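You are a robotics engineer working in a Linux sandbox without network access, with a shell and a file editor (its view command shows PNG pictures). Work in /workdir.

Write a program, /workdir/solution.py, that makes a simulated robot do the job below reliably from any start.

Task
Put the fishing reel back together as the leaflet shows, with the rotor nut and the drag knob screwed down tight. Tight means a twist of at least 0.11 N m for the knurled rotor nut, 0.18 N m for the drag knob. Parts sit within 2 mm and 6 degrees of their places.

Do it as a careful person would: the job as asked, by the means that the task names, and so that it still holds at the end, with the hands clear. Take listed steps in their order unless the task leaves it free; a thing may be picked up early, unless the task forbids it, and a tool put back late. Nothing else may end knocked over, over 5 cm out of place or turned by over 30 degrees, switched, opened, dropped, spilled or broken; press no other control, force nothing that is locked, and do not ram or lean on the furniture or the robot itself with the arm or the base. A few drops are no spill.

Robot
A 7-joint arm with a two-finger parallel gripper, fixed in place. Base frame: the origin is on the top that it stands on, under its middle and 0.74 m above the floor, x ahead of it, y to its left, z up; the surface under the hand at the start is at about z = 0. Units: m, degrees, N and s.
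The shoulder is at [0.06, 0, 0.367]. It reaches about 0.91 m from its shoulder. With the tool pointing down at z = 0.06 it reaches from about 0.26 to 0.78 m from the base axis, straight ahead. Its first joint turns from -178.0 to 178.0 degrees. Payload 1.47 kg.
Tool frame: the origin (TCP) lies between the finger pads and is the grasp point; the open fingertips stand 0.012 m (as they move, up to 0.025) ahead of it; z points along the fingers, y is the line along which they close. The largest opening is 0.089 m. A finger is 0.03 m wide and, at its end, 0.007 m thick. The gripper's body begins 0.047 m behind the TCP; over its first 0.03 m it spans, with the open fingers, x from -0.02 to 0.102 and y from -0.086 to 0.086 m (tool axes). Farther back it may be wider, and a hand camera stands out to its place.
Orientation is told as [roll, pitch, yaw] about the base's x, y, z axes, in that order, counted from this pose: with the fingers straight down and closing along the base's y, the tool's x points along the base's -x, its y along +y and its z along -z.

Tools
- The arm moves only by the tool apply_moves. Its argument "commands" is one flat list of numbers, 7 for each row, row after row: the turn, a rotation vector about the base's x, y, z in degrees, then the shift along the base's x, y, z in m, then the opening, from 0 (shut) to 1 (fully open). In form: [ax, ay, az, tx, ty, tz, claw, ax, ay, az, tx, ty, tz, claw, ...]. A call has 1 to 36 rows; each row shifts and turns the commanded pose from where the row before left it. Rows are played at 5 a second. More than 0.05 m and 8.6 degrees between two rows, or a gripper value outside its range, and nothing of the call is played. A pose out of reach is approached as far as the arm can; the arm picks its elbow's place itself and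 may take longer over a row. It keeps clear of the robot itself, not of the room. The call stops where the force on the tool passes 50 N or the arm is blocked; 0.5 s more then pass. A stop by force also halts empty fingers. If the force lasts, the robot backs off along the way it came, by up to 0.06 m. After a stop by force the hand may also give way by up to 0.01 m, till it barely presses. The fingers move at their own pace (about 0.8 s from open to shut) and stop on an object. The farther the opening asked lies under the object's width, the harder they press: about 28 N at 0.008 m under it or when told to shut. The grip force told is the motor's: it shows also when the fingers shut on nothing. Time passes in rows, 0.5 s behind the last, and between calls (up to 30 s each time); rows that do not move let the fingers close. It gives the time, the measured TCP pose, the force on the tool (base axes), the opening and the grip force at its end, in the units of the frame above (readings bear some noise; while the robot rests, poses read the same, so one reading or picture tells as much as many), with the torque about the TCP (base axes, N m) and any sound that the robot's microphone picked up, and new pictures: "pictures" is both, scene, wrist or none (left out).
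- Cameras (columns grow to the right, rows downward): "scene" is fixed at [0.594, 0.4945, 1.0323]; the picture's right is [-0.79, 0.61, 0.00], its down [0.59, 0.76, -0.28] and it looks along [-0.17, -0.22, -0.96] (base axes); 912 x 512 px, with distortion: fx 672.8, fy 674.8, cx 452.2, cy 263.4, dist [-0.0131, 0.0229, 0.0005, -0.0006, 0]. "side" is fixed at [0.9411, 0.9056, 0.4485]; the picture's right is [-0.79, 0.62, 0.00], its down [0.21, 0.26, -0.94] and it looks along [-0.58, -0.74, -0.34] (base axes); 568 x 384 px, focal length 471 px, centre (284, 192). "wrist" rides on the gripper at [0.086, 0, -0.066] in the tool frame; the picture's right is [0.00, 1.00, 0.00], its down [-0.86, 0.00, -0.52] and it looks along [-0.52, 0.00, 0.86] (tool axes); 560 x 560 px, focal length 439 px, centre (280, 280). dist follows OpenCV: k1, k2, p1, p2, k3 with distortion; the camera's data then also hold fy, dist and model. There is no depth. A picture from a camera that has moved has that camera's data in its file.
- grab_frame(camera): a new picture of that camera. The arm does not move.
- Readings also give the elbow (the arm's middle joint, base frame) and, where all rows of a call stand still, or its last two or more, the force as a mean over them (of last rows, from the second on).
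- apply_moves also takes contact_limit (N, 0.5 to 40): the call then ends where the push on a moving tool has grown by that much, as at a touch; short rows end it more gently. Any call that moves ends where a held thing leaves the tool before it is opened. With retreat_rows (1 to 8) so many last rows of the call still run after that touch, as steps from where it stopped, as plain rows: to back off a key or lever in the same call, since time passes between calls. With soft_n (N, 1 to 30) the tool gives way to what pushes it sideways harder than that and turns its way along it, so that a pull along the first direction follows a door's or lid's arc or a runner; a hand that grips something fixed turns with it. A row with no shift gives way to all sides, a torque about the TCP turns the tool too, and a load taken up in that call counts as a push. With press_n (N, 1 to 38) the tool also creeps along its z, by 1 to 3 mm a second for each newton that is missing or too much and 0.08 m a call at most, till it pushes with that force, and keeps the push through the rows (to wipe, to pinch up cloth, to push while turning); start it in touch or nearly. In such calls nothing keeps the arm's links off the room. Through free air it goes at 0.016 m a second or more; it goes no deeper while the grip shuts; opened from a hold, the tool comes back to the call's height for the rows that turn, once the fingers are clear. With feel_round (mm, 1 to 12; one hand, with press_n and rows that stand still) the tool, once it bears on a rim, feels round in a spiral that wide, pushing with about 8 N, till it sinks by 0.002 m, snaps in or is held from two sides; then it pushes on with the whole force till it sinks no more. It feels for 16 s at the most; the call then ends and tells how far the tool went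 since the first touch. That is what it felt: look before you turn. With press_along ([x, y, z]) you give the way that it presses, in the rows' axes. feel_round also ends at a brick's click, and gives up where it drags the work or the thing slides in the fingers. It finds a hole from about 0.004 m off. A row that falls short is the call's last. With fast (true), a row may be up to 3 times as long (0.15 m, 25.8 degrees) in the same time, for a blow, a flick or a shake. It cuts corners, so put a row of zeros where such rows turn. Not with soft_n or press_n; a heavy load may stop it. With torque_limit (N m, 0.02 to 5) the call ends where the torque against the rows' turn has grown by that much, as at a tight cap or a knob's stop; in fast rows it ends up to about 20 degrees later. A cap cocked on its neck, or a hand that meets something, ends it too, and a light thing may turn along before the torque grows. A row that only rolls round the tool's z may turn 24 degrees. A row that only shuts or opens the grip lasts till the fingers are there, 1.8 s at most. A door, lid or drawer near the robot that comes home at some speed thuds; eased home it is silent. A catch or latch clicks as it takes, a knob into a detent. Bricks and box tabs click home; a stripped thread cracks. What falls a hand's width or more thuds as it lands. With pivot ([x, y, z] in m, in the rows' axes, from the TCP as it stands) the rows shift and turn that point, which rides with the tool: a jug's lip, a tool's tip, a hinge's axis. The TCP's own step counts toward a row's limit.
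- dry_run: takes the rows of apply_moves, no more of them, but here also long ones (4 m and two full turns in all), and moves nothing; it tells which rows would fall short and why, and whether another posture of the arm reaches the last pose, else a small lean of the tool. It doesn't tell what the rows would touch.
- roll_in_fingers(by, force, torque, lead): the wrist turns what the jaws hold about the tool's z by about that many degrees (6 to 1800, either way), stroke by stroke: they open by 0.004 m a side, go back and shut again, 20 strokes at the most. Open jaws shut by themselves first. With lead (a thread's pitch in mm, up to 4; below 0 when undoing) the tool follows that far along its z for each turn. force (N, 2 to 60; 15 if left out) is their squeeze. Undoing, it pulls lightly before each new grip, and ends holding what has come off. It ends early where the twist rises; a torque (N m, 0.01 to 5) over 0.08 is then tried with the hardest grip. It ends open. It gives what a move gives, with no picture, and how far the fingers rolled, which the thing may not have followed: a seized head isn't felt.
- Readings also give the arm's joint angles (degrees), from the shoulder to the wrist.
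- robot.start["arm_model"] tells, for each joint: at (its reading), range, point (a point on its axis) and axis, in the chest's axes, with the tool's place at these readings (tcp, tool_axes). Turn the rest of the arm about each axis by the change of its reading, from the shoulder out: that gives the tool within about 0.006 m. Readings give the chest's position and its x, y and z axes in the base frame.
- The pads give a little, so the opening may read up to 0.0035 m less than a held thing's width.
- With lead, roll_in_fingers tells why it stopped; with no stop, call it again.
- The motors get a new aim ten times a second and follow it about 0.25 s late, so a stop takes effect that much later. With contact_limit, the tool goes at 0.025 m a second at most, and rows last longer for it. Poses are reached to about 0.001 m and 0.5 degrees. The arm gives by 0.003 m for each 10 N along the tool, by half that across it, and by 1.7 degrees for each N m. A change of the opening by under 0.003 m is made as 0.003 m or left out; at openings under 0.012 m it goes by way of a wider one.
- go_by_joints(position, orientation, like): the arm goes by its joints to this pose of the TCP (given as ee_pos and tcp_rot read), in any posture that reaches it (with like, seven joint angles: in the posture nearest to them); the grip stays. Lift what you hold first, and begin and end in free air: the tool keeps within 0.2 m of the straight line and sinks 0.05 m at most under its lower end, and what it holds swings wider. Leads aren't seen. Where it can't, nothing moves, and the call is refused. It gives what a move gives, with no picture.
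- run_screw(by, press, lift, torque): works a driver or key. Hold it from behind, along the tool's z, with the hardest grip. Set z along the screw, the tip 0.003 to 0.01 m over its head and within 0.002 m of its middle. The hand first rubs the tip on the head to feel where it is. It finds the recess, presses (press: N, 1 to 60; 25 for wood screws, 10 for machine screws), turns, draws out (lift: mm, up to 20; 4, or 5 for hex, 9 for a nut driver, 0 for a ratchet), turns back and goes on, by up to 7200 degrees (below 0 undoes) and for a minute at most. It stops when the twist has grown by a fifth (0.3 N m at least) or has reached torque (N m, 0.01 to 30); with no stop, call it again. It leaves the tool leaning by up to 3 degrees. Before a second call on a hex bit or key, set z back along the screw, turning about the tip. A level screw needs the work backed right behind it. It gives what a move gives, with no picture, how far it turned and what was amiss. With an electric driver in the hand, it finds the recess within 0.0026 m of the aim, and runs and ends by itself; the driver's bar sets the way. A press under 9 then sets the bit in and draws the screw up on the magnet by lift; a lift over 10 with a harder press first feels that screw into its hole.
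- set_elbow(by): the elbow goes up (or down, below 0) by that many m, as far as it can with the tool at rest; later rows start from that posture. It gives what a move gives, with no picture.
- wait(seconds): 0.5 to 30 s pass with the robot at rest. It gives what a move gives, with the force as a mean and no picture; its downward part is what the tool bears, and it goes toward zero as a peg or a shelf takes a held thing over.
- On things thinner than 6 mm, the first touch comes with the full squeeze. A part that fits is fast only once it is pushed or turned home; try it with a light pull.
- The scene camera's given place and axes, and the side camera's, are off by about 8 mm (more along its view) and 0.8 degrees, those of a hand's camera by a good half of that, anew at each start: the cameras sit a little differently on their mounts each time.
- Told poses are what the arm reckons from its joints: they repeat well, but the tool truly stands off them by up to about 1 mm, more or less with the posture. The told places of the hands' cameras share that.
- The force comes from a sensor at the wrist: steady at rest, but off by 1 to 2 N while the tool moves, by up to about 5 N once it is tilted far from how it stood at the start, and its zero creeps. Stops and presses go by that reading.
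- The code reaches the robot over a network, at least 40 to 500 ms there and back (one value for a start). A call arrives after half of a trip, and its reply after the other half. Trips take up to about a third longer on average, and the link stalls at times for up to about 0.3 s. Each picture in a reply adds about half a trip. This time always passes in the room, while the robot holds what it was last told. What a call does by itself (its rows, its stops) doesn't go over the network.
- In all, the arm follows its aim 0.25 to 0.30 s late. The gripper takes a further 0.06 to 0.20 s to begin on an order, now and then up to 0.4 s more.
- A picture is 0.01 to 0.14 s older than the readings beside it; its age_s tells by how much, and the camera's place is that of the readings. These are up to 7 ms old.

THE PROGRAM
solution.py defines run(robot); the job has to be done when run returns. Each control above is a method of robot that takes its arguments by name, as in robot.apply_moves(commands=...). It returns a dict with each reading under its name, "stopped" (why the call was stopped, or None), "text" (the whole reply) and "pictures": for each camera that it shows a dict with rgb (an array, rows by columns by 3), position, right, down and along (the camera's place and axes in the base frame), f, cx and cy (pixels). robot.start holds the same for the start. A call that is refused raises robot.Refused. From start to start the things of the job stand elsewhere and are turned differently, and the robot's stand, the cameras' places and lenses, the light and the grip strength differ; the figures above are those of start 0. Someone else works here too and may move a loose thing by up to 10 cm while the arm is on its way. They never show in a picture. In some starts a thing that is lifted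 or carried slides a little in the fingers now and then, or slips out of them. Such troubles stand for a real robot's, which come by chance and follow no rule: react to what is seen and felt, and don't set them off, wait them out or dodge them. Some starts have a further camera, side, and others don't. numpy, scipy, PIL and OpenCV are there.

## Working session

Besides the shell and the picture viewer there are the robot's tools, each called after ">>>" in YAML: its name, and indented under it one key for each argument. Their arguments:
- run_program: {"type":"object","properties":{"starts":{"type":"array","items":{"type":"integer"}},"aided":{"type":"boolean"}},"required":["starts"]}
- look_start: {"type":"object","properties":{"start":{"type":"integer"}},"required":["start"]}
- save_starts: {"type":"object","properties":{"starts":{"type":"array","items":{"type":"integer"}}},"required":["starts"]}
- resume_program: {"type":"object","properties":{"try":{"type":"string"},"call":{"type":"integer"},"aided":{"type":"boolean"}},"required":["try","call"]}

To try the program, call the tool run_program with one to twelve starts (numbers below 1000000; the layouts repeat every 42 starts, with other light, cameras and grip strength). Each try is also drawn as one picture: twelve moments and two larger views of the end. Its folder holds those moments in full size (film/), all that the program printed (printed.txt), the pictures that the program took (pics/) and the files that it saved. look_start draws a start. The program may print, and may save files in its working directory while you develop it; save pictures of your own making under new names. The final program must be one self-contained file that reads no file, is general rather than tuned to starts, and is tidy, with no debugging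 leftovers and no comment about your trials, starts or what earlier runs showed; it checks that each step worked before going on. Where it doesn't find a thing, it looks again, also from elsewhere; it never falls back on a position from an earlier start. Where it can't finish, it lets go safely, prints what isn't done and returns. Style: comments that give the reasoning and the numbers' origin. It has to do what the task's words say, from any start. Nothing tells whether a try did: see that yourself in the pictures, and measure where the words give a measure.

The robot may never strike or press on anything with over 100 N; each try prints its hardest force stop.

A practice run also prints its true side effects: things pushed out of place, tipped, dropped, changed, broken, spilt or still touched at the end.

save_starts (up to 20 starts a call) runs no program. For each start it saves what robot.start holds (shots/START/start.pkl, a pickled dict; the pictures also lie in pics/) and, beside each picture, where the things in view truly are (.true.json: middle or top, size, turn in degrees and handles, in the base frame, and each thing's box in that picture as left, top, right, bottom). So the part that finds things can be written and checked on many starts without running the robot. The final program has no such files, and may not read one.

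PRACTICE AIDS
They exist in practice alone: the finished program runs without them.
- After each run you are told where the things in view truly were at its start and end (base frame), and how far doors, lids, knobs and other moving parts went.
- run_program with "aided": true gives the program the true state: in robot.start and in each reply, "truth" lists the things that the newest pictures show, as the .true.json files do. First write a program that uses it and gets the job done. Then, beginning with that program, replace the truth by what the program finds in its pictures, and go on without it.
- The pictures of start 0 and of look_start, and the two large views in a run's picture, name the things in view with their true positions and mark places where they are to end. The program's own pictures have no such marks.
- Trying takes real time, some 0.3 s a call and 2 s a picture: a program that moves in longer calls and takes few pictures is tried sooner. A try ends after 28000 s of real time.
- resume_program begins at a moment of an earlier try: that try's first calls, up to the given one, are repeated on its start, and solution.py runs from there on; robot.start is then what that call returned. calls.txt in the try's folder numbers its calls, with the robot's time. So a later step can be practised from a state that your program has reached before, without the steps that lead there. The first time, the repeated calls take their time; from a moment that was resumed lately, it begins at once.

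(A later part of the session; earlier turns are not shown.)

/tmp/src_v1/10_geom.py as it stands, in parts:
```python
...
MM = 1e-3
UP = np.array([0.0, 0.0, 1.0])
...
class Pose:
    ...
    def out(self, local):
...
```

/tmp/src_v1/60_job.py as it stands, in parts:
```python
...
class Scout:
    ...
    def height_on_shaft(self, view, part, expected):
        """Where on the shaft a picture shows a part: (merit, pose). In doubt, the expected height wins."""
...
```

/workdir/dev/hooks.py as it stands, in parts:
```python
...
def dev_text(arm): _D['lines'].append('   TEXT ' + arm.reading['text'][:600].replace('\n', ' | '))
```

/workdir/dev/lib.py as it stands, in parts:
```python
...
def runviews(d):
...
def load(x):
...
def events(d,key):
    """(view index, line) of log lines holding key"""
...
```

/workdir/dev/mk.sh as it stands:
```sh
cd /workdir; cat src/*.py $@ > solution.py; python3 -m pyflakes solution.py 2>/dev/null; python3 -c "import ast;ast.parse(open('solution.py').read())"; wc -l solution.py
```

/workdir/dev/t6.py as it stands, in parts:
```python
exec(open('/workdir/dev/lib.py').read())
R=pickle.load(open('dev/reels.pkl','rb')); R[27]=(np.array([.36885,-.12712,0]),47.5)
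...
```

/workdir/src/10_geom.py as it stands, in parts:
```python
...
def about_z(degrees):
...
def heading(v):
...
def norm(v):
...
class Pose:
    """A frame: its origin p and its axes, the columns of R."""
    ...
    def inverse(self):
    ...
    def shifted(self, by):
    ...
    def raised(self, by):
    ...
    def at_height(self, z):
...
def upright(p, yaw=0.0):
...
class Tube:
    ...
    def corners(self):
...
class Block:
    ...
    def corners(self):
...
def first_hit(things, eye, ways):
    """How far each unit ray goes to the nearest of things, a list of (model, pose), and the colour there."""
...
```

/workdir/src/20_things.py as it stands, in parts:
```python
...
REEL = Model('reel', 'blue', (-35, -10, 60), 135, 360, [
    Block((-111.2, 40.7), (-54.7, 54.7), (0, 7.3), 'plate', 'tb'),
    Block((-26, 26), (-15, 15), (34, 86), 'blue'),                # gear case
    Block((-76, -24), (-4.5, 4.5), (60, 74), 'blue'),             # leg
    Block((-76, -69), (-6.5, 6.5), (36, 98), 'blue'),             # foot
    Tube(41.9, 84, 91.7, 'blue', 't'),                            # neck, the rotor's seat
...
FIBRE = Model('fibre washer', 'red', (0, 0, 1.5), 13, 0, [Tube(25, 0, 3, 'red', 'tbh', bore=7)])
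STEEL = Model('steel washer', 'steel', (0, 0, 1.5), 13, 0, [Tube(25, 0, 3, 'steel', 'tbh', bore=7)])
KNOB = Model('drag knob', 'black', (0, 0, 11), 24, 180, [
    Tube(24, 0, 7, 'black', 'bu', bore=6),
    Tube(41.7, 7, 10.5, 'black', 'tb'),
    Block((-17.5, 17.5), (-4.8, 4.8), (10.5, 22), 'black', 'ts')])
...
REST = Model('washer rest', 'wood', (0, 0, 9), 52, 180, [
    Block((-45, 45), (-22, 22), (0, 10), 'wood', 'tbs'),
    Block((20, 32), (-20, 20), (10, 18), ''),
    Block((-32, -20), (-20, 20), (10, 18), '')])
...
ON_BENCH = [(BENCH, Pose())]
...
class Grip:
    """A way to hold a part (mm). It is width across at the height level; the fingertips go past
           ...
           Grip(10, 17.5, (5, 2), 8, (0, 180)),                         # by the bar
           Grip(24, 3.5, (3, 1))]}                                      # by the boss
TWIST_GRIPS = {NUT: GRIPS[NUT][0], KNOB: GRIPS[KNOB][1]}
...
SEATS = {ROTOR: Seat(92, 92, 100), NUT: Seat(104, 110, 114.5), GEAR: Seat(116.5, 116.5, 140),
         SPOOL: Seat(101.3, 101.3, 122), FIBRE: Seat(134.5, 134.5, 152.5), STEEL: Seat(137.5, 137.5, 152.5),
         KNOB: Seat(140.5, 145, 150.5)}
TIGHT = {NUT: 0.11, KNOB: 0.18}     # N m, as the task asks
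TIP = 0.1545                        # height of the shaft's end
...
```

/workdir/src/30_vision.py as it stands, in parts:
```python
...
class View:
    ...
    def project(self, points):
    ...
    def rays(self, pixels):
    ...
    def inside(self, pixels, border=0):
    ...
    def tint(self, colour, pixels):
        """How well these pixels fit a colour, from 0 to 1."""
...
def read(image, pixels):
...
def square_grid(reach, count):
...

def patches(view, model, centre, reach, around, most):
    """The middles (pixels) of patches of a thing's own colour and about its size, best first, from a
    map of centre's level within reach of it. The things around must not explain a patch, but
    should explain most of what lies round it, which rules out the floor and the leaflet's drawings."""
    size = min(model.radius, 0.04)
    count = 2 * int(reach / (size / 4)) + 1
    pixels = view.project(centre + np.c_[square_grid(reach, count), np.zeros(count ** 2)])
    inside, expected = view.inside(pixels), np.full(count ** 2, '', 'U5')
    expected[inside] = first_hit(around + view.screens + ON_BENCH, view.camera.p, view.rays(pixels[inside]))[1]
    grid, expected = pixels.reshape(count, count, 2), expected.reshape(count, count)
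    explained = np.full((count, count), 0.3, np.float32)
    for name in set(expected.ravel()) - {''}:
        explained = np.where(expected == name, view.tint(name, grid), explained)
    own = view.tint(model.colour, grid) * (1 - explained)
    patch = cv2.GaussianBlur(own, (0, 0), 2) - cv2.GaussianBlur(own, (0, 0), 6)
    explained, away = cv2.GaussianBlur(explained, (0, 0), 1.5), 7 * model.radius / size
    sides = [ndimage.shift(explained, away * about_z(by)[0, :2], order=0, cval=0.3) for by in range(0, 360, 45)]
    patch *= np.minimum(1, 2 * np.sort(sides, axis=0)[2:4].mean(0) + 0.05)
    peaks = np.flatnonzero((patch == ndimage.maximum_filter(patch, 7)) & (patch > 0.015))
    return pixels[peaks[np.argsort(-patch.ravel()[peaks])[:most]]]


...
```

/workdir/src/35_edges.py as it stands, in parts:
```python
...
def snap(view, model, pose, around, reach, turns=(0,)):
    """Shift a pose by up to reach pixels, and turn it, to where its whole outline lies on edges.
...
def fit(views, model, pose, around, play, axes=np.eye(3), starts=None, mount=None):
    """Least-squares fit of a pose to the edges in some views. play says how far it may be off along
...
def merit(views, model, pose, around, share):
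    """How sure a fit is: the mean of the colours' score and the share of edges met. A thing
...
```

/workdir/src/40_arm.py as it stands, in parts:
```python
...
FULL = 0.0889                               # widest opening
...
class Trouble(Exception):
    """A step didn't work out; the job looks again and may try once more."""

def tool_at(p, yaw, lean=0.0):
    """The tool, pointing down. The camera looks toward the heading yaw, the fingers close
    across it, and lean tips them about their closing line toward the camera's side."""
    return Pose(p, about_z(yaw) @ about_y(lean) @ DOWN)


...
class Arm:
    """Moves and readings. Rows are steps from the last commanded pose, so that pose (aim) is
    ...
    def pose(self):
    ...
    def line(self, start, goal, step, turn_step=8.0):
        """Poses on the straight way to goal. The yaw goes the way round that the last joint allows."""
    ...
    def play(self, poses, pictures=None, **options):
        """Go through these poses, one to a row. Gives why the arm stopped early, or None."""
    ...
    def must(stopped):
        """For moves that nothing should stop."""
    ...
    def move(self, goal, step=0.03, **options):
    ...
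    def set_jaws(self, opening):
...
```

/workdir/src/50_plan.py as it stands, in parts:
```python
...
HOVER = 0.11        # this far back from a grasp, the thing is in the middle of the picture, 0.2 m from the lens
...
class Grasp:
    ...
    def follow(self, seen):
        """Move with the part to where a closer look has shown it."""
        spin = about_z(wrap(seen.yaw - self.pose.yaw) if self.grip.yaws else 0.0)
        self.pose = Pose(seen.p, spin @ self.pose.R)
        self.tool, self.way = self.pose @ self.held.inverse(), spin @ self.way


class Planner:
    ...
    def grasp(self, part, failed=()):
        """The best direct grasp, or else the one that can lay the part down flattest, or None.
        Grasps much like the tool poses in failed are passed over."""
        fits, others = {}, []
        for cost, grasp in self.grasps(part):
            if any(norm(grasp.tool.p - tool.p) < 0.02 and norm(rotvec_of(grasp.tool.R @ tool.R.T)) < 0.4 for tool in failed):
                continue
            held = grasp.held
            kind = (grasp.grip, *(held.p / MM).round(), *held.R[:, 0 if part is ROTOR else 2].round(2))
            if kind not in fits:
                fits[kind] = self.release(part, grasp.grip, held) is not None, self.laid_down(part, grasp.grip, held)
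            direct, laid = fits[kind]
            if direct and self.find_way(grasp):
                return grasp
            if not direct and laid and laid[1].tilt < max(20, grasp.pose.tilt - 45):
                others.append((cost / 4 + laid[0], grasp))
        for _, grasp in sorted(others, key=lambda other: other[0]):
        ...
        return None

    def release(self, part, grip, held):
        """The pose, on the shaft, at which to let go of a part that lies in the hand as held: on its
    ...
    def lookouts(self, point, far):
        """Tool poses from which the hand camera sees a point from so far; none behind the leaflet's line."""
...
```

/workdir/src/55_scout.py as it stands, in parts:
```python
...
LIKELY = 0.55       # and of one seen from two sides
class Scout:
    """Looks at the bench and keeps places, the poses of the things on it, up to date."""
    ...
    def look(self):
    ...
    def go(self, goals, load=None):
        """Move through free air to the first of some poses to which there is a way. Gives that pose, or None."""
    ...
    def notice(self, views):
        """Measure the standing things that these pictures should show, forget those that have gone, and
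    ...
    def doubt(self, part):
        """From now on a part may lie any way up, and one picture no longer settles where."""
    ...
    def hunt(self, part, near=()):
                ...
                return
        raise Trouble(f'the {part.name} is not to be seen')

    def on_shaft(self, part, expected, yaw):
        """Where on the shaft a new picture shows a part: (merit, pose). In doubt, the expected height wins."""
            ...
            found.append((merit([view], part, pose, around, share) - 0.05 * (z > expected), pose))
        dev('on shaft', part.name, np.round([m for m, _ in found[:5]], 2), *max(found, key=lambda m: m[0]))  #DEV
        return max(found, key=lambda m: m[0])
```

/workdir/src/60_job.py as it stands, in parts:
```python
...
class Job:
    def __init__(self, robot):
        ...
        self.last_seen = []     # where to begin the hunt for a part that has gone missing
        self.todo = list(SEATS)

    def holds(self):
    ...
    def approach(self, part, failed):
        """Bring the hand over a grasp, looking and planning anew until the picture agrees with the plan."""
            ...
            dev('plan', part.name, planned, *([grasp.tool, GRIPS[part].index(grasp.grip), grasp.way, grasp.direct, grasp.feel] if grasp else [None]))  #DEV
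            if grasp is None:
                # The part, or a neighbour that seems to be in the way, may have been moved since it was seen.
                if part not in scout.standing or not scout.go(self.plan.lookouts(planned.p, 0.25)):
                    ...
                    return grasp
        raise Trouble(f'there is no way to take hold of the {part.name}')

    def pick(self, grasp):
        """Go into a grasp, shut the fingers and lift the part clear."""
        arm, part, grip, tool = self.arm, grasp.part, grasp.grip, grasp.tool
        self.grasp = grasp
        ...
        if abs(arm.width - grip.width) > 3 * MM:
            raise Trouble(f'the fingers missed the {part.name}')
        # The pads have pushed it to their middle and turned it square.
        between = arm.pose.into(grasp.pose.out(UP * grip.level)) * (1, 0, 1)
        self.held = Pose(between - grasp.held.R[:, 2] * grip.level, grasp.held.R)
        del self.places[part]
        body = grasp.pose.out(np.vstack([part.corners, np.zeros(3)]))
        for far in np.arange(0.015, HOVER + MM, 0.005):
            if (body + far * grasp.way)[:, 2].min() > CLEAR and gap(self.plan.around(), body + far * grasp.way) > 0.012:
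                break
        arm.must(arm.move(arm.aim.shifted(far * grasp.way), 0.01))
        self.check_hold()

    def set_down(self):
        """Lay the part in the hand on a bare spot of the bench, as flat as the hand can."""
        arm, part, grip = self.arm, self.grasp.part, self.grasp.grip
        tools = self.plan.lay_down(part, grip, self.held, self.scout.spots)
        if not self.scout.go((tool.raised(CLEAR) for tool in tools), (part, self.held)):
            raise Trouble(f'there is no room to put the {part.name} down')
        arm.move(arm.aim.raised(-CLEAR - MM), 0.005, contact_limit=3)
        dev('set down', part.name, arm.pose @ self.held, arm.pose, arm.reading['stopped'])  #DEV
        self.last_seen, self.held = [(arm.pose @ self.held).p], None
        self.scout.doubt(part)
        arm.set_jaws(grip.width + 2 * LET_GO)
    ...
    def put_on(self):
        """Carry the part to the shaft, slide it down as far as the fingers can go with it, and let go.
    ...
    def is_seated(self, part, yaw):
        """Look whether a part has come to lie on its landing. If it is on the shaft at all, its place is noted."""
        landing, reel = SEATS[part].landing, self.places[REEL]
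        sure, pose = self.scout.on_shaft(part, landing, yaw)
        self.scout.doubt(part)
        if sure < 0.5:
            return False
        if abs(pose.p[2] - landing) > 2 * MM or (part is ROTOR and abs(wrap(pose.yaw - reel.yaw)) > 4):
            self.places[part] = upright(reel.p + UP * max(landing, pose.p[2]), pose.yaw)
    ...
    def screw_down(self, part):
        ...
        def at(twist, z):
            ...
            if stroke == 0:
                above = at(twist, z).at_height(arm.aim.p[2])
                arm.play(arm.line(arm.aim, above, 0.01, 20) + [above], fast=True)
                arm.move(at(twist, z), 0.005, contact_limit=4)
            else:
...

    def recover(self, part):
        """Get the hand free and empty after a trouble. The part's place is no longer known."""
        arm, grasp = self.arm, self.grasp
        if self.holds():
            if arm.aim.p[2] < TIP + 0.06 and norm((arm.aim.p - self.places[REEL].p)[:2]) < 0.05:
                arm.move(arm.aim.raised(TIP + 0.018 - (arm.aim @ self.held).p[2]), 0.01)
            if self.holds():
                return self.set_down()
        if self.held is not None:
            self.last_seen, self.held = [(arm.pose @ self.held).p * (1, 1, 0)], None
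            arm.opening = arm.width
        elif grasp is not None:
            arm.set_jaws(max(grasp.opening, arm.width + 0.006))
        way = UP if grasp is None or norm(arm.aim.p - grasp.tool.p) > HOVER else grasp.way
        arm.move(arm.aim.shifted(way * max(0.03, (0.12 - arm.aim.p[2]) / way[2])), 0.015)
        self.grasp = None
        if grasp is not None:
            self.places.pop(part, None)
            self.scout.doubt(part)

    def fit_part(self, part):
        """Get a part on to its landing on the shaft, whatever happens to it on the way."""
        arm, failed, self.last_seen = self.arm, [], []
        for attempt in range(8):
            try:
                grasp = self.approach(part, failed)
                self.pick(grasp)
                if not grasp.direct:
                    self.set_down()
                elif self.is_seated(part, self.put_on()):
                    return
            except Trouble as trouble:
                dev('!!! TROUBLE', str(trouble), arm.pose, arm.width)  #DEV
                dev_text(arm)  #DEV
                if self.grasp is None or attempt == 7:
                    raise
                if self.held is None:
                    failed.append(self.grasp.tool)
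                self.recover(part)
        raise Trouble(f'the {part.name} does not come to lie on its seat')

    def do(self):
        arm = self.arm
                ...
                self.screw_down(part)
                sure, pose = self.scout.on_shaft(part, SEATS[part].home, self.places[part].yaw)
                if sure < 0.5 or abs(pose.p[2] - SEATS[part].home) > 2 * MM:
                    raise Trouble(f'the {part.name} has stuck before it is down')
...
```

```bash
cd /workdir && python3 - <<'E'
p='/workdir/src/50_plan.py'; s=open(p).read()
s=s.replace('''        self.pose = Pose(seen.p, spin @ self.pose.R)
        self.tool, self.way = self.pose @ self.held.inverse(), spin @ self.way
''','''        self.tool = Pose(seen.p + spin @ (self.tool.p - self.pose.p), spin @ self.tool.R)
        self.pose, self.held, self.way = seen, self.tool.inverse() @ seen, spin @ self.way
''')
s=s.replace("fits[kind] = self.release(part, grasp.grip, held) is not None, self.laid_down","fits[kind] = part is REST or self.release(part, grasp.grip, held), self.laid_down")
open(p,'w').write(s)
p='/workdir/src/20_things.py'; s=open(p).read()
s=s.replace('''           Grip(24, 3.5, (3, 1))]}                                      # by the boss''','''           Grip(24, 3.5, (3, 1))],                                      # by the boss
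    REST: [Grip(44, 6, (4, 2, 0), 5, (0, 180))]}''')
open(p,'w').write(s)
p='/workdir/src/40_arm.py'; s=open(p).read()
s=s.replace('''def tool_at(''','''class Stuck(Trouble):
    """A trouble that another try would not mend."""


def tool_at(''',1)
open(p,'w').write(s)
p='/workdir/src/55_scout.py'; s=open(p).read()
s=s.replace("raise Trouble(f'the {part.name} is not to be seen')","raise Stuck(f'the {part.name} is not to be seen')")
open(p,'w').write(s)
p='/workdir/src/60_job.py'; s=open(p).read()
s=s.replace('''            if grasp is None:
''','''            if part in (FIBRE, STEEL) and part in scout.standing and not (grasp and grasp.direct) and not self.rest_drawn:
                self.draw_rest()
                continue
            if grasp is None:
''')
s=s.replace("raise Trouble(f'there is no way to take hold","raise Stuck(f'there is no way to take hold")
s=s.replace("        self.todo = list(SEATS)\n","        self.rest_drawn = False\n        self.todo = list(SEATS)\n")
s=s.replace('''    def pick(self, grasp):
        """Go into a grasp, shut the fingers and lift the part clear."""
''','''    def take_hold(self, grasp):
        """Go from over a grasp into it, and shut the fingers."""
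''')
s=s.replace('''            raise Trouble(f'the fingers missed the {part.name}')
''','''            raise Trouble(f'the fingers missed the {part.name}')

    def draw_rest(self):
        """A washer on the far end of a rest that points at the robot can be out of reach. Slide the
        rest nearer, by well under the 5 cm that a thing may end out of place."""
        arm, grasp, self.rest_drawn = self.arm, self.approach(REST, []), True
        shift = 0.035 * about_z(heading(arm.foot - grasp.pose.p))[:, 0]
        self.take_hold(grasp)
        start = arm.aim.p
        arm.move(arm.aim.shifted(shift), 0.003, contact_limit=5)
        for thing in {REST, FIBRE, STEEL} & set(self.scout.standing) & set(self.places):
            self.places[thing] = self.places[thing].shifted(arm.aim.p - start)
        arm.set_jaws(grasp.opening)
        arm.must(arm.move(arm.aim.shifted(HOVER * grasp.way), 0.015))
        self.grasp = None
        self.scout.notice([self.scout.look()])

    def pick(self, grasp):
        """Take hold of a part and lift it clear."""
        arm, part, grip = self.arm, grasp.part, grasp.grip
        self.take_hold(grasp)
''')
a=s.index("    def recover(self"); b=s.index("    def do(self)")
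s=s[:a]+'''    def recover(self, part):
        """Get the hand free and empty after a trouble. Gives whether the part has fallen on to its seat."""
        arm, grasp, shaft = self.arm, self.grasp, self.places[REEL].p
        under_hand = arm.aim @ (self.held or Pose())
        at_shaft = self.held is not None and norm((under_hand.p - shaft)[:2]) < 0.03
        if self.holds() and at_shaft:
            arm.move(arm.aim.raised(max(0.0, TIP + 0.018 - under_hand.p[2])), 0.01)
        if self.holds():
            self.set_down()
            return False
        if self.held is not None:
            self.last_seen, self.held = [under_hand.p * (1, 1, 0)], None
        elif grasp is not None:
            arm.set_jaws(max(grasp.opening, arm.width + 0.006))
        way = grasp.way if grasp is not None and norm(arm.aim.p - grasp.tool.p) < HOVER else UP
        arm.move(arm.aim.shifted(way * max(0.03, ((0.21 if at_shaft else 0.12) - arm.aim.p[2]) / way[2])), 0.015)
        arm.opening, self.grasp = FULL, None
        if grasp is not None and grasp.part is part:
            self.places.pop(part, None)
            self.scout.doubt(part)
        return at_shaft and self.is_seated(part, under_hand.yaw)

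    def fit_part(self, part):
        """Get a part on to its landing on the shaft, whatever happens to it on the way."""
        failed, self.last_seen = [], []
        for _ in range(8):
            try:
                grasp = self.approach(part, failed)
                self.pick(grasp)
                if not grasp.direct:
                    self.set_down()
                elif self.is_seated(part, self.put_on()):
                    return
            except Stuck:
                raise
            except Trouble as trouble:
                print(f'Trying again: {trouble}.')
                dev('!!! TROUBLE', str(trouble), self.arm.pose, self.arm.width)  #DEV
                dev_text(self.arm)  #DEV
                if self.grasp is not None and self.held is None:
                    failed.append(self.grasp.tool)
                if self.recover(part):
                    return
        raise Stuck(f'the {part.name} does not come to lie on its seat')

    def give_up(self):
        """Put down what the hand holds, where it is, and stand clear."""
        arm = self.arm
        if self.holds():
            arm.move(arm.aim.at_height(0.0), 0.005, contact_limit=3)
        arm.set_jaws(arm.width + 0.012)
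        arm.move(arm.aim.at_height(max(arm.aim.p[2], 0.26)), 0.015)

'''+s[b:]
s=s.replace('''    except Trouble as trouble:
        print('Not done:', trouble)
''','''    except (Trouble, robot.Refused) as trouble:
        dev('!!! GIVE UP', str(trouble))  #DEV
        job.give_up()
        print(f'Stopped: {trouble}. Not done: {", ".join(part.name for part in job.todo)}.')
''')
s=s.replace("        self.last_seen, self.held = [(arm.pose @ self.held).p], None\n","        self.last_seen, self.held, self.grasp = [(arm.pose @ self.held).p], None, None\n")
open(p,'w').write(s)
E
cat > dev/t7.py <<'E'
exec(open('/workdir/dev/lib.py').read())
def dev(*a): pass
class Rb: pass
rb=Rb(); rb.start=start(0); sc=Scout(Arm(rb)); order=list(SEATS); pos={}; neg={}
for d in sys.argv[1:]:
    V=runviews(d)
    for i,l in events(d,'on shaft'):
        part=[m for m in sorted(SEATS,key=lambda m:-len(m.name)) if 'shaft '+m.name in l][0]; v=load(V[i])
        sc.places.clear(); sc.places.update(v.places); sc.look=lambda:v; yaw=float(l.split(' y')[-1].rstrip('>\n'))
        z=v.places[part].p[2]; z=SEATS[part].landing if z>SEATS[part].home+.002 or part not in TIGHT else SEATS[part].home
        m,p=sc.on_shaft(part,z,yaw); pos.setdefault(part.name,[]).append(f'{m:.2f}/{(p.p[2]-z)*1000:+.1f}')
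        k=order.index(part)+1
        if k<7 and z<=SEATS[part].home:
            nx=order[k]; sc.places.pop(nx,None); m,p=sc.on_shaft(nx,SEATS[nx].landing,0); neg.setdefault(nx.name,[]).append(f'{m:.2f}/{(p.p[2]-SEATS[nx].landing)*1000:+.0f}')
for k in pos: print(k,' '.join(pos[k])); print('    absent',' '.join(neg.get(k,[])))
E
python3 dev/t7.py $(cd runs; ls -d 019_*)
```

```text
rotor 0.73/-0.5 0.75/-0.6 0.81/-1.3 0.78/-0.2 0.87/-1.0 0.71/-0.0 0.86/-0.8 0.76/-0.0 0.85/-0.3 0.83/-0.3 0.86/-0.2 0.66/-0.2
    absent 
rotor nut 0.87/-0.3 0.78/-0.1 0.84/+0.0 0.82/+0.6 0.87/+0.0 0.85/+1.0 0.87/+0.1 0.83/+0.2 0.85/-0.0 0.84/-0.0 0.88/-0.1 0.79/+0.1 0.86/+0.2 0.65/+0.1 0.87/+0.3 0.71/+0.2 0.79/+0.2 0.55/+0.3
    absent 0.24/+1 0.27/-0 0.50/+37 0.27/-1 0.32/+0 0.20/+1 0.36/+1 0.25/-1 0.44/+1 0.29/-1 0.39/+2 0.19/+0
click gear 0.74/-1.1 0.61/-0.3 0.68/+0.4 0.69/+0.4 0.61/-1.0 0.70/+0.8 0.67/+0.5 0.64/+0.1 0.56/-0.4
    absent 0.30/+28 0.34/+28 0.31/+1 0.33/+0 0.35/+36 0.34/+28 0.30/-1 0.36/-0 0.30/-1
spool 0.85/-0.6 0.80/-1.0 0.86/-0.7 0.86/-1.1 0.83/-0.1 0.85/-0.7 0.85/-0.3 0.81/-0.4 0.75/-0.3
    absent 0.26/-2 0.20/-1 0.21/-1 0.25/+0 0.18/-1 0.31/+15 0.20/-0 0.27/-0 0.21/-0
fibre washer 0.71/-0.0 0.65/+0.7 0.72/+0.3 0.70/+0.0 0.73/+0.1 0.68/+0.2 0.73/+0.4 0.70/+0.2
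    absent 0.32/-1 0.36/-1 0.31/-0 0.35/+3 0.32/+0 0.42/-1 0.28/+6 0.38/+4 0.30/-1
steel washer 0.90/+0.1 0.87/+0.7 0.88/+0.1 0.90/+0.1 0.87/+0.8 0.86/+0.5 0.82/+0.6
    absent 0.34/+2 0.38/+2 0.54/-2 0.33/+3 0.50/-2 0.49/-2 0.53/-2 0.49/-3
drag knob 0.82/-0.2 0.74/-0.3 0.81/-0.6 0.83/-0.7 0.78/-0.4 0.92/-0.6 0.82/-0.3 0.72/-0.3 0.83/-0.1 0.77/-0.8 0.86/-0.1 0.85/-0.2 0.81/-0.3 0.71/-0.1
    absent 0.21/+12 0.21/+1 0.24/+1 0.30/+1 0.20/-1 0.33/+1 0.23/+0
```

```bash
cd /workdir && python3 - <<'E'
p='/workdir/src/30_vision.py'; s=open(p).read()
s=s.replace('''def patches(''','''def evidence(view, model, pose, around):
    """How much better the picture's colours fit with a thing in it than without, from -1 to 1."""
    eye, middle, others = view.camera.p, pose.out(model.middle), around + view.screens + ON_BENCH
    pixels = view.project(middle) + square_grid(model.radius * view.f[0] / norm(middle - eye), 36)
    pixels = pixels[view.inside(pixels)]
    sights = [first_hit(things, eye, view.rays(pixels))[1] for things in (others + [(model, pose)], others)]
    differ = (sights[0] != sights[1]) & (sights[0] != '') & (sights[1] != '')
    fits = [sum(view.tint(name, pixels[None, differ & (sight == name)]).sum() for name in set(sight[differ])) for sight in sights]
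    return (fits[0] - fits[1]) / max(1, differ.sum())


def patches(''')
open(p,'w').write(s)
p='/workdir/src/55_scout.py'; s=open(p).read()
a=s.index("    def on_shaft(")
s=s[:a]+'''    def height_on_shaft(self, view, part, expected, yaw):
        """Where on the shaft a picture shows a part: (merit, pose). In doubt, the expected height wins."""
        reel, around, found = self.places[REEL], self.plan.around(part), []
        turns = np.arange(-90, 90, 4) if part is KNOB else np.arange(-16, 17, 2) if part.period else (0,)
        for z in np.arange(expected, TIP + 3 * MM, 4 * MM):
            pose = upright(reel.p + UP * z, yaw)
            pose = upright(pose.p, snap(view, part, pose, around, 2, turns)[1].yaw)
            pose, share, _ = fit([view], part, pose, around, (0.3, 0.3, 1.5, 0, 0, 4 * bool(part.period)))
            found.append((merit([view], part, pose, around, share) - 0.05 * (z > expected), pose))
        sure, pose = max(found, key=lambda m: m[0])
        dev('on shaft', part.name, np.round([m for m, _ in found[:5]], 2), evidence(view, part, pose, around), sure, pose)  #DEV
        return sure + 0.2 * evidence(view, part, pose, around), pose

    def on_shaft(self, part, expected, yaw):
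        """A part's pose on the shaft, or None if it isn't there. Whatever is not as
        expected is looked at again from other sides before it is believed."""
        found = []
        tools = self.plan.lookouts(self.places[REEL].p + UP * (expected + part.corners[:, 2].max()), 0.19)
        while len(found) < 3 and (not found or self.go(itertools.islice(tools, 1, None))):
            found.append(self.height_on_shaft(self.look(), part, expected, yaw))
            if found[-1][0] >= LIKELY and abs(found[-1][1].p[2] - expected) < 2 * MM:
                return found[-1][1]
        sure, pose = max(found, key=lambda m: m[0])
        return pose if sure >= LIKELY else None
'''
open(p,'w').write(s)
p='/workdir/src/60_job.py'; s=open(p).read()
s=s.replace('''        sure, pose = self.scout.on_shaft(part, landing, yaw)
        self.scout.doubt(part)
        if sure < 0.5:
            return False
''','''        self.scout.doubt(part)
        pose, self.last_seen = self.scout.on_shaft(part, landing, yaw), []
        if pose is None:
            return False
''')
s=s.replace('''                sure, pose = self.scout.on_shaft(part, SEATS[part].home, self.places[part].yaw)
                if sure < 0.5 or abs(''','''                pose = self.scout.on_shaft(part, SEATS[part].home, self.places[part].yaw)
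                if pose is None or abs(''')
s=s.replace('''                above = at(twist, z).at_height(arm.aim.p[2])
                arm.play(arm.line(arm.aim, above, 0.01, 20) + [above], fast=True)
''','''                if not self.scout.go([at(twist, z).at_height(TIP + 0.047)]):
                    break
''')
open(p,'w').write(s)
E
sed -i 's/sc.look=lambda:v; //; s/sc.on_shaft(/sc.height_on_shaft(v,/g' dev/t7.py; python3 dev/t7.py $(cd runs; ls -d 019_*)
```

```text
rotor 0.81/-0.5 0.83/-0.6 0.95/-1.3 0.92/-0.2 1.03/-1.0 0.78/-0.0 1.03/-0.8 0.84/-0.0 1.02/-0.3 0.98/-0.3 1.01/-0.2 0.72/-0.2
    absent 
rotor nut 1.00/-0.3 0.91/-0.1 0.97/+0.0 0.91/+0.6 1.00/+0.0 0.97/+1.0 0.99/+0.1 0.93/+0.2 0.99/-0.0 0.94/-0.0 1.02/-0.1 0.91/+0.1 1.00/+0.2 0.70/+0.1 1.01/+0.3 0.80/+0.2 0.91/+0.2 0.60/+0.3
    absent 0.20/+1 0.22/-0 0.46/+37 0.11/-1 0.14/+0 0.18/+1 0.19/+1 0.22/-1 0.27/+1 0.10/-1 0.20/+2 0.16/+0
click gear 0.91/-1.1 0.79/-0.3 0.85/+0.4 0.84/+0.4 0.77/-1.0 0.85/+0.8 0.82/+0.5 0.80/+0.1 0.71/-0.4
    absent 0.16/+28 0.18/+28 0.14/+1 0.17/+0 0.21/+36 0.20/+28 0.26/-1 0.27/-0 0.28/-1
spool 1.00/-0.6 0.96/-1.0 1.01/-0.7 1.01/-1.1 0.98/-0.1 1.00/-0.7 1.00/-0.3 0.96/-0.4 0.90/-0.3
    absent 0.09/-2 0.03/-1 0.03/-1 0.08/+0 0.02/-1 0.17/+15 0.03/-0 0.10/-0 0.05/-0
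fibre washer 0.80/-0.0 0.68/+0.7 0.80/+0.3 0.78/+0.0 0.82/+0.1 0.76/+0.2 0.83/+0.4 0.79/+0.2
    absent 0.21/-1 0.19/-1 0.16/-0 0.23/+3 0.20/+0 0.31/-1 0.20/+6 0.30/+4 0.20/-1
steel washer 1.07/+0.1 1.03/+0.7 1.03/+0.1 1.05/+0.1 1.04/+0.8 0.99/+0.5 0.94/+0.6
    absent 0.26/+2 0.34/+2 0.45/-2 0.26/+3 0.41/-2 0.39/-2 0.43/-2 0.39/-3
drag knob 0.92/-0.2 0.75/-0.3 0.91/-0.6 0.93/-0.7 0.90/-0.4 1.05/-0.6 0.92/-0.3 0.71/-0.3 0.96/-0.1 0.80/-0.8 0.98/-0.1 0.95/-0.2 0.93/-0.3 0.74/-0.1
    absent 0.05/+12 0.06/+1 0.08/+1 0.16/+1 0.04/-1 0.19/+1 0.10/+0
```

```bash
cd /workdir && sh dev/mk.sh dev/hooks.py
cat > dev/log.sh <<'E'
# short log of runs
for d in "$@"; do echo "#### $d"; grep -v -e '  measure ' -e LOOK -e ' notice ' -e creep -e ' stroke ' -e ' turned ' -e ' gripped ' $d/log.txt | sed 's/stopped in row [0-9]*: the force on the tool changed by as much as was asked; the commanded pos\?/TOUCH/; s/; the commanded pose.*measured one\?//' | cut -c1-${W:-170}; done
E
cat > dev/sum.sh <<'E'
# troubles only
for d in "$@"; do echo "## $(basename $d) $(grep END $d/log.txt | cut -c1-40) looks $(grep -c LOOK $d/log.txt)"; grep -e '!!!' -e ' hunt ' -e examined -e ' felt ' -e 'set down' -e Error -e 'plan washer rest' $d/log.txt | cut -c1-150 | head -${N:-12}; done
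E
```

```text
1699 solution.py
```

>>> run_program:
  starts: [86,90,100,122,95,119,87,85,121,125,108,110]
  aided: true

```text
start 86: the program ran to its end; ended at 401 s after 175 calls; force stops 0; side effects: none; picture: runs/022_start86/film.png
truly, at the start (base frame, m): reel rotor middle [0.571, 0.295, 0.021], turned 163.0 degrees; click gear middle [0.419, 0.302, 0.004], turned -137.0 degrees; reel spool middle [0.412, 0.132, 0.023], turned 45.0 degrees; fiber drag washer middle [0.754, 0.311, 0.02], turned -178.0 degrees; steel drag washer middle [0.806, 0.312, 0.02], turned -178.0 degrees; knurled rotor nut middle [0.46, 0.068, 0.006], turned 111.0 degrees; drag knob middle [0.237, -0.062, 0.011], turned 86.0 degrees; leaflet middle [0.661, -0.042, 0.133], turned -133.0 degrees
truly, at the end (base frame, m): reel rotor middle [0.479, 0.211, 0.113], turned -145.0 degrees; click gear middle [0.484, 0.205, 0.121], turned 133.0 degrees; reel spool middle [0.484, 0.205, 0.124], turned 51.0 degrees; fiber drag washer middle [0.484, 0.205, 0.136], turned 135.0 degrees; steel drag washer middle [0.607, 0.245, 0.002], turned -134.0 degrees; knurled rotor nut middle [0.484, 0.205, 0.11], turned 117.0 degrees; drag knob middle [0.237, -0.062, 0.011], turned 86.0 degrees; washer rest middle [0.779, 0.312, 0.009], turned -179.0 degrees; leaflet middle [0.661, -0.042, 0.133], turned -133.0 degrees
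Trying again: the fingers missed the click gear.
Trying again: the steel washer cannot be brought to the shaft as it is held.
Stopped: there is no way to take hold of the steel washer. Not done: steel washer, drag knob.

start 90: the program ran to its end; ended at 610 s after 262 calls; force stops 0; side effects: none; picture: runs/022_start90/film.png
truly, at the start (base frame, m): reel rotor middle [0.479, 0.355, 0.021], turned 57.0 degrees; click gear middle [0.551, 0.414, 0.004], turned -155.0 degrees; reel spool middle [0.328, 0.147, 0.023], turned 117.0 degrees; fiber drag washer middle [0.694, 0.376, 0.02], turned -158.0 degrees; steel drag washer middle [0.742, 0.396, 0.02], turned -158.0 degrees; knurled rotor nut middle [0.521, 0.094, 0.006], turned -168.0 degrees; drag knob middle [0.281, 0.077, 0.011], turned 136.0 degrees
truly, at the end (base frame, m): reel rotor middle [0.422, 0.211, 0.113], turned -147.0 degrees; click gear middle [0.426, 0.204, 0.12], turned 151.0 degrees; reel spool middle [0.426, 0.204, 0.124], turned 108.0 degrees; fiber drag washer middle [0.426, 0.204, 0.136], turned 103.0 degrees; steel drag washer middle [0.427, 0.204, 0.139], turned -166.0 degrees; knurled rotor nut middle [0.426, 0.204, 0.11], turned 119.0 degrees; drag knob middle [0.426, 0.204, 0.152], turned 148.0 degrees; leaflet middle [0.522, -0.101, 0.133], turned -138.0 degrees; washer rest middle [0.718, 0.386, 0.009], turned -158.0 degrees
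Trying again: the fingers missed the click gear.
Trying again: the steel washer cannot be brought to the shaft as it is held.

start 100: the program ran to its end; ended at 384 s after 141 calls; force stops 0; side effects: none; picture: runs/022_start100/film.png
truly, at the start (base frame, m): reel rotor middle [0.617, 0.055, 0.021], turned -123.0 degrees; click gear middle [0.693, 0.158, 0.004], turned 142.0 degrees; reel spool middle [0.234, 0.095, 0.023], turned -164.0 degrees; fiber drag washer middle [0.773, 0.246, 0.02], turned -172.0 degrees; steel drag washer middle [0.825, 0.253, 0.02], turned -172.0 degrees; knurled rotor nut middle [0.626, 0.149, 0.006], turned -1.0 degrees; drag knob middle [0.455, 0.224, 0.011], turned 12.0 degrees
truly, at the end (base frame, m): reel rotor middle [0.502, 0.111, 0.113], turned 178.0 degrees; click gear middle [0.502, 0.102, 0.121], turned 139.0 degrees; reel spool middle [0.502, 0.102, 0.124], turned -179.0 degrees; fiber drag washer middle [0.607, 0.244, 0.002], turned 136.0 degrees; steel drag washer middle [0.824, 0.253, 0.02], turned -172.0 degrees; knurled rotor nut middle [0.502, 0.103, 0.11], turned -3.0 degrees; drag knob middle [0.455, 0.224, 0.011], turned 12.0 degrees; washer rest middle [0.798, 0.249, 0.009], turned -172.0 degrees
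Trying again: the fibre washer cannot be brought to the shaft as it is held.
Stopped: there is no way to take hold of the fibre washer. Not done: fibre washer, steel washer, drag knob.

start 122: the program ran to its end; ended at 316 s after 137 calls; force stops 0; side effects: none; picture: runs/022_start122/film.png
truly, at the start (base frame, m): reel rotor middle [0.693, 0.269, 0.021], turned 134.0 degrees; click gear middle [0.636, 0.104, 0.004], turned -169.0 degrees; reel spool middle [0.214, 0.144, 0.023], turned 89.0 degrees; fiber drag washer middle [0.823, 0.121, 0.02], turned 161.0 degrees; steel drag washer middle [0.872, 0.104, 0.02], turned 161.0 degrees; knurled rotor nut middle [0.466, 0.291, 0.006], turned -167.0 degrees; drag knob middle [0.339, 0.225, 0.011], turned -169.0 degrees
truly, at the end (base frame, m): reel rotor middle [0.498, 0.124, 0.113], turned -177.0 degrees; click gear middle [0.498, 0.115, 0.121], turned -156.0 degrees; reel spool middle [0.498, 0.116, 0.124], turned 60.0 degrees; fiber drag washer middle [0.654, 0.062, 0.002], turned 110.0 degrees; steel drag washer middle [0.871, 0.104, 0.02], turned 161.0 degrees; knurled rotor nut middle [0.498, 0.115, 0.11], turned 175.0 degrees; drag knob middle [0.339, 0.225, 0.011], turned -169.0 degrees; washer rest middle [0.847, 0.113, 0.009], turned 161.0 degrees; leaflet middle [0.451, -0.188, 0.133], turned 175.0 degrees
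Trying again: the fibre washer cannot be brought to the shaft as it is held.
Stopped: there is no way to take hold of the fibre washer. Not done: fibre washer, steel washer, drag knob.

start 95: the program ran to its end; ended at 405 s after 143 calls; force stops 0; side effects: none; picture: runs/022_start95/film.png
truly, at the start (base frame, m): reel rotor middle [0.608, 0.186, 0.021], turned -58.0 degrees; click gear middle [0.347, -0.058, 0.004], turned -25.0 degrees; reel spool middle [0.574, 0.068, 0.023], turned 69.0 degrees; fiber drag washer middle [0.267, 0.05, 0.02], turned 16.0 degrees; steel drag washer middle [0.217, 0.036, 0.02], turned 16.0 degrees; knurled rotor nut middle [0.636, 0.102, 0.006], turned 149.0 degrees; drag knob middle [0.661, 0.352, 0.011], turned -77.0 degrees
truly, at the end (base frame, m): reel rotor middle [0.499, 0.158, 0.113], turned 40.0 degrees; click gear middle [0.493, 0.164, 0.121], turned 15.0 degrees; reel spool middle [0.493, 0.164, 0.124], turned 81.0 degrees; fiber drag washer middle [0.493, 0.164, 0.136], turned 92.0 degrees; steel drag washer middle [0.219, 0.046, 0.02], turned 9.0 degrees; knurled rotor nut middle [0.493, 0.164, 0.11], turned 159.0 degrees; drag knob middle [0.661, 0.352, 0.011], turned -77.0 degrees; washer rest middle [0.242, 0.042, 0.009], turned 16.0 degrees; leaflet middle [0.32, 0.356, 0.133], turned 30.0 degrees
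Trying again: the steel washer cannot be brought to the shaft as it is held.
Stopped: there is no room to put the steel washer down. Not done: steel washer, drag knob.

start 119: the program ran to its end; ended at 673 s after 299 calls; force stops 0; side effects: none; picture: runs/022_start119/film.png
truly, at the start (base frame, m): reel rotor middle [0.508, -0.416, 0.021], turned 128.0 degrees; click gear middle [0.146, -0.166, 0.004], turned -165.0 degrees; reel spool middle [0.292, -0.447, 0.023], turned 140.0 degrees; fiber drag washer middle [0.263, -0.292, 0.02], turned -55.0 degrees; steel drag washer middle [0.234, -0.249, 0.02], turned -55.0 degrees; knurled rotor nut middle [0.219, -0.361, 0.006], turned 133.0 degrees; drag knob middle [0.612, -0.427, 0.011], turned 64.0 degrees; washer rest middle [0.249, -0.27, 0.009], turned -55.0 degrees; leaflet middle [0.527, -0.022, 0.133], turned -30.0 degrees
truly, at the end (base frame, m): reel rotor middle [0.387, -0.35, 0.113], turned -30.0 degrees; click gear middle [0.391, -0.342, 0.12], turned 148.0 degrees; reel spool middle [0.391, -0.342, 0.124], turned 81.0 degrees; fiber drag washer middle [0.391, -0.342, 0.136], turned 104.0 degrees; steel drag washer middle [0.392, -0.342, 0.139], turned -161.0 degrees; knurled rotor nut middle [0.391, -0.342, 0.11], turned 157.0 degrees; drag knob middle [0.391, -0.342, 0.152], turned 45.0 degrees; washer rest middle [0.249, -0.27, 0.009], turned -55.0 degrees; leaflet middle [0.527, -0.022, 0.133], turned -30.0 degrees
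Trying again: stopped in row 8: the held thing left the tool; the commanded pose is now the measured one.
Trying again: stopped in row 6: the held thing left the tool; the commanded pose is now the measured one.
Trying again: the fingers missed the rotor nut.
Trying again: the fibre washer does not go on the shaft.

start 87: the program ran to its end; ended at 117 s after 41 calls; force stops 0; side effects: none; picture: runs/022_start87/film.png
truly, at the start (base frame, m): reel rotor middle [0.569, 0.208, 0.021], turned -21.0 degrees; click gear middle [0.563, 0.279, 0.004], turned -97.0 degrees; reel spool middle [0.3, 0.235, 0.023], turned 93.0 degrees; fiber drag washer middle [0.739, 0.061, 0.02], turned 151.0 degrees; steel drag washer middle [0.784, 0.036, 0.02], turned 151.0 degrees; knurled rotor nut middle [0.224, 0.066, 0.006], turned -3.0 degrees; drag knob middle [0.362, 0.074, 0.011], turned -26.0 degrees; leaflet middle [0.581, -0.184, 0.133], turned 172.0 degrees
truly, at the end (base frame, m): reel rotor middle [0.526, 0.108, 0.113], turned 178.0 degrees; click gear middle [0.563, 0.279, 0.004], turned -97.0 degrees; reel spool middle [0.3, 0.235, 0.023], turned 93.0 degrees; fiber drag washer middle [0.739, 0.061, 0.02], turned 151.0 degrees; steel drag washer middle [0.784, 0.036, 0.02], turned 151.0 degrees; knurled rotor nut middle [0.232, 0.068, 0.006], turned -7.0 degrees; drag knob middle [0.362, 0.074, 0.011], turned -26.0 degrees; oil can middle [0.032, -0.231, 0.093], turned -92.0 degrees
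Trying again: the rotor nut cannot be brought to the shaft as it is held.
Stopped: there is no room to put the rotor nut down. Not done: rotor nut, click gear, spool, fibre washer, steel washer, drag knob.

start 85: the program ran to its end; ended at 422 s after 160 calls; force stops 0; side effects: none; picture: runs/022_start85/film.png
truly, at the start (base frame, m): reel rotor middle [0.575, -0.293, 0.021], turned -87.0 degrees; click gear middle [0.812, -0.207, 0.004], turned 85.0 degrees; reel spool middle [0.596, -0.133, 0.023], turned 121.0 degrees; fiber drag washer middle [0.629, -0.024, 0.02], turned 176.0 degrees; steel drag washer middle [0.681, -0.028, 0.02], turned 176.0 degrees; knurled rotor nut middle [0.419, 0.05, 0.006], turned 62.0 degrees; drag knob middle [0.252, -0.082, 0.011], turned -98.0 degrees; washer rest middle [0.655, -0.026, 0.009], turned 176.0 degrees; leaflet middle [0.486, -0.468, 0.133], turned 172.0 degrees
truly, at the end (base frame, m): reel rotor middle [0.468, -0.147, 0.113], turned 172.0 degrees; click gear middle [0.467, -0.155, 0.121], turned 90.0 degrees; reel spool middle [0.467, -0.155, 0.124], turned 126.0 degrees; fiber drag washer middle [0.629, -0.024, 0.02], turned 176.0 degrees; steel drag washer middle [0.681, -0.028, 0.02], turned 176.0 degrees; knurled rotor nut middle [0.467, -0.155, 0.11], turned 23.0 degrees; drag knob middle [0.252, -0.082, 0.011], turned -98.0 degrees; leaflet middle [0.486, -0.468, 0.133], turned 172.0 degrees; washer rest middle [0.655, -0.026, 0.009], turned 176.0 degrees
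Trying again: the arm fell short.
Stopped: there is no way to take hold of the spool. Not done: spool, fibre washer, steel washer, drag knob.

start 121: the program ran to its end; ended at 507 s after 240 calls; force stops 0; side effects: none; picture: runs/022_start121/film.png
truly, at the start (base frame, m): reel rotor middle [0.525, 0.213, 0.021], turned -142.0 degrees; click gear middle [0.294, 0.175, 0.004], turned 160.0 degrees; reel spool middle [0.561, 0.427, 0.023], turned -133.0 degrees; fiber drag washer middle [0.373, 0.105, 0.02], turned 25.0 degrees; steel drag washer middle [0.325, 0.083, 0.02], turned 25.0 degrees; knurled rotor nut middle [0.502, 0.08, 0.006], turned -49.0 degrees; drag knob middle [0.658, 0.536, 0.011], turned 114.0 degrees; washer rest middle [0.349, 0.094, 0.009], turned 25.0 degrees; leaflet middle [0.197, 0.426, 0.133], turned 45.0 degrees
truly, at the end (base frame, m): reel rotor middle [0.45, 0.283, 0.113], turned 58.0 degrees; click gear middle [0.442, 0.287, 0.12], turned 117.0 degrees; reel spool middle [0.442, 0.287, 0.124], turned 155.0 degrees; fiber drag washer middle [0.443, 0.287, 0.136], turned 52.0 degrees; steel drag washer middle [0.443, 0.287, 0.139], turned 56.0 degrees; knurled rotor nut middle [0.442, 0.287, 0.11], turned -24.0 degrees; drag knob middle [0.442, 0.287, 0.152], turned 98.0 degrees; leaflet middle [0.197, 0.426, 0.133], turned 45.0 degrees; washer rest middle [0.349, 0.094, 0.009], turned 25.0 degrees

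start 125: the program ran to its end; ended at 563 s after 248 calls; force stops 0; side effects: none; picture: runs/022_start125/film.png
truly, at the start (base frame, m): reel rotor middle [0.277, 0.101, 0.021], turned -100.0 degrees; click gear middle [0.486, -0.172, 0.004], turned -50.0 degrees; reel spool middle [0.848, 0.107, 0.023], turned -51.0 degrees; fiber drag washer middle [0.29, -0.099, 0.02], turned 28.0 degrees; steel drag washer middle [0.244, -0.123, 0.02], turned 28.0 degrees; knurled rotor nut middle [0.613, 0.065, 0.006], turned -127.0 degrees; drag knob middle [0.704, 0.044, 0.011], turned 104.0 degrees; washer rest middle [0.267, -0.111, 0.009], turned 28.0 degrees
truly, at the end (base frame, m): reel rotor middle [0.488, -0.023, 0.113], turned 13.0 degrees; click gear middle [0.486, -0.015, 0.12], turned -129.0 degrees; reel spool middle [0.486, -0.015, 0.124], turned -162.0 degrees; fiber drag washer middle [0.485, -0.015, 0.136], turned -30.0 degrees; steel drag washer middle [0.486, -0.015, 0.139], turned -20.0 degrees; knurled rotor nut middle [0.485, -0.014, 0.11], turned -129.0 degrees; drag knob middle [0.485, -0.015, 0.152], turned 24.0 degrees; washer rest middle [0.267, -0.111, 0.009], turned 28.0 degrees; leaflet middle [0.515, 0.325, 0.133], turned 11.0 degrees

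start 108: the program ran to its end; ended at 531 s after 247 calls; force stops 0; side effects: none; picture: runs/022_start108/film.png
truly, at the start (base frame, m): reel rotor middle [0.816, 0.032, 0.021], turned 43.0 degrees; click gear middle [0.459, 0.022, 0.004], turned -94.0 degrees; reel spool middle [0.26, 0.065, 0.023], turned -48.0 degrees; fiber drag washer middle [0.69, -0.134, 0.02], turned -158.0 degrees; steel drag washer middle [0.738, -0.114, 0.02], turned -158.0 degrees; knurled rotor nut middle [0.386, 0.036, 0.006], turned 107.0 degrees; drag knob middle [0.245, -0.052, 0.011], turned -175.0 degrees; leaflet middle [0.358, -0.365, 0.133], turned 166.0 degrees
truly, at the end (base frame, m): reel rotor middle [0.455, -0.074, 0.113], turned 176.0 degrees; click gear middle [0.454, -0.082, 0.12], turned -146.0 degrees; reel spool middle [0.454, -0.082, 0.124], turned -112.0 degrees; fiber drag washer middle [0.454, -0.081, 0.136], turned -157.0 degrees; steel drag washer middle [0.455, -0.081, 0.139], turned -180.0 degrees; knurled rotor nut middle [0.455, -0.082, 0.11], turned 95.0 degrees; drag knob middle [0.455, -0.082, 0.152], turned -165.0 degrees; leaflet middle [0.358, -0.365, 0.133], turned 166.0 degrees; washer rest middle [0.714, -0.124, 0.009], turned -158.0 degrees
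Trying again: the fingers missed the click gear.

start 110: the program ran to its end; ended at 450 s after 200 calls; force stops 0; side effects: none; picture: runs/022_start110/film.png
truly, at the start (base frame, m): reel rotor middle [0.51, 0.422, 0.021], turned 77.0 degrees; click gear middle [0.372, 0.482, 0.004], turned -146.0 degrees; reel spool middle [0.216, 0.275, 0.023], turned 96.0 degrees; fiber drag washer middle [0.544, 0.557, 0.02], turned -156.0 degrees; steel drag washer middle [0.592, 0.578, 0.02], turned -156.0 degrees; knurled rotor nut middle [0.014, 0.24, 0.006], turned -138.0 degrees; drag knob middle [0.305, 0.18, 0.011], turned 16.0 degrees
truly, at the end (base frame, m): reel rotor middle [0.351, 0.342, 0.113], turned -136.0 degrees; click gear middle [0.357, 0.336, 0.121], turned 164.0 degrees; reel spool middle [0.357, 0.336, 0.124], turned 94.0 degrees; fiber drag washer middle [0.357, 0.336, 0.136], turned 156.0 degrees; steel drag washer middle [0.357, 0.335, 0.139], turned 155.0 degrees; knurled rotor nut middle [0.357, 0.335, 0.11], turned 176.0 degrees; drag knob middle [0.292, 0.271, 0.011], turned 25.0 degrees; leaflet middle [0.674, 0.19, 0.133], turned -135.0 degrees
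Trying again: stopped in row 8: the held thing left the tool; the commanded pose is now the measured one.
Trying again: the fingers missed the drag knob.
Trying again: the arm fell short.
Trying again: the arm fell short.
Trying again: the arm fell short.
Trying again: the arm fell short.
Trying again: the arm fell short.
Trying again: the arm fell short.
Trying again: the arm fell short.
Stopped: the drag knob does not come to lie on its seat. Not done: drag knob.
```

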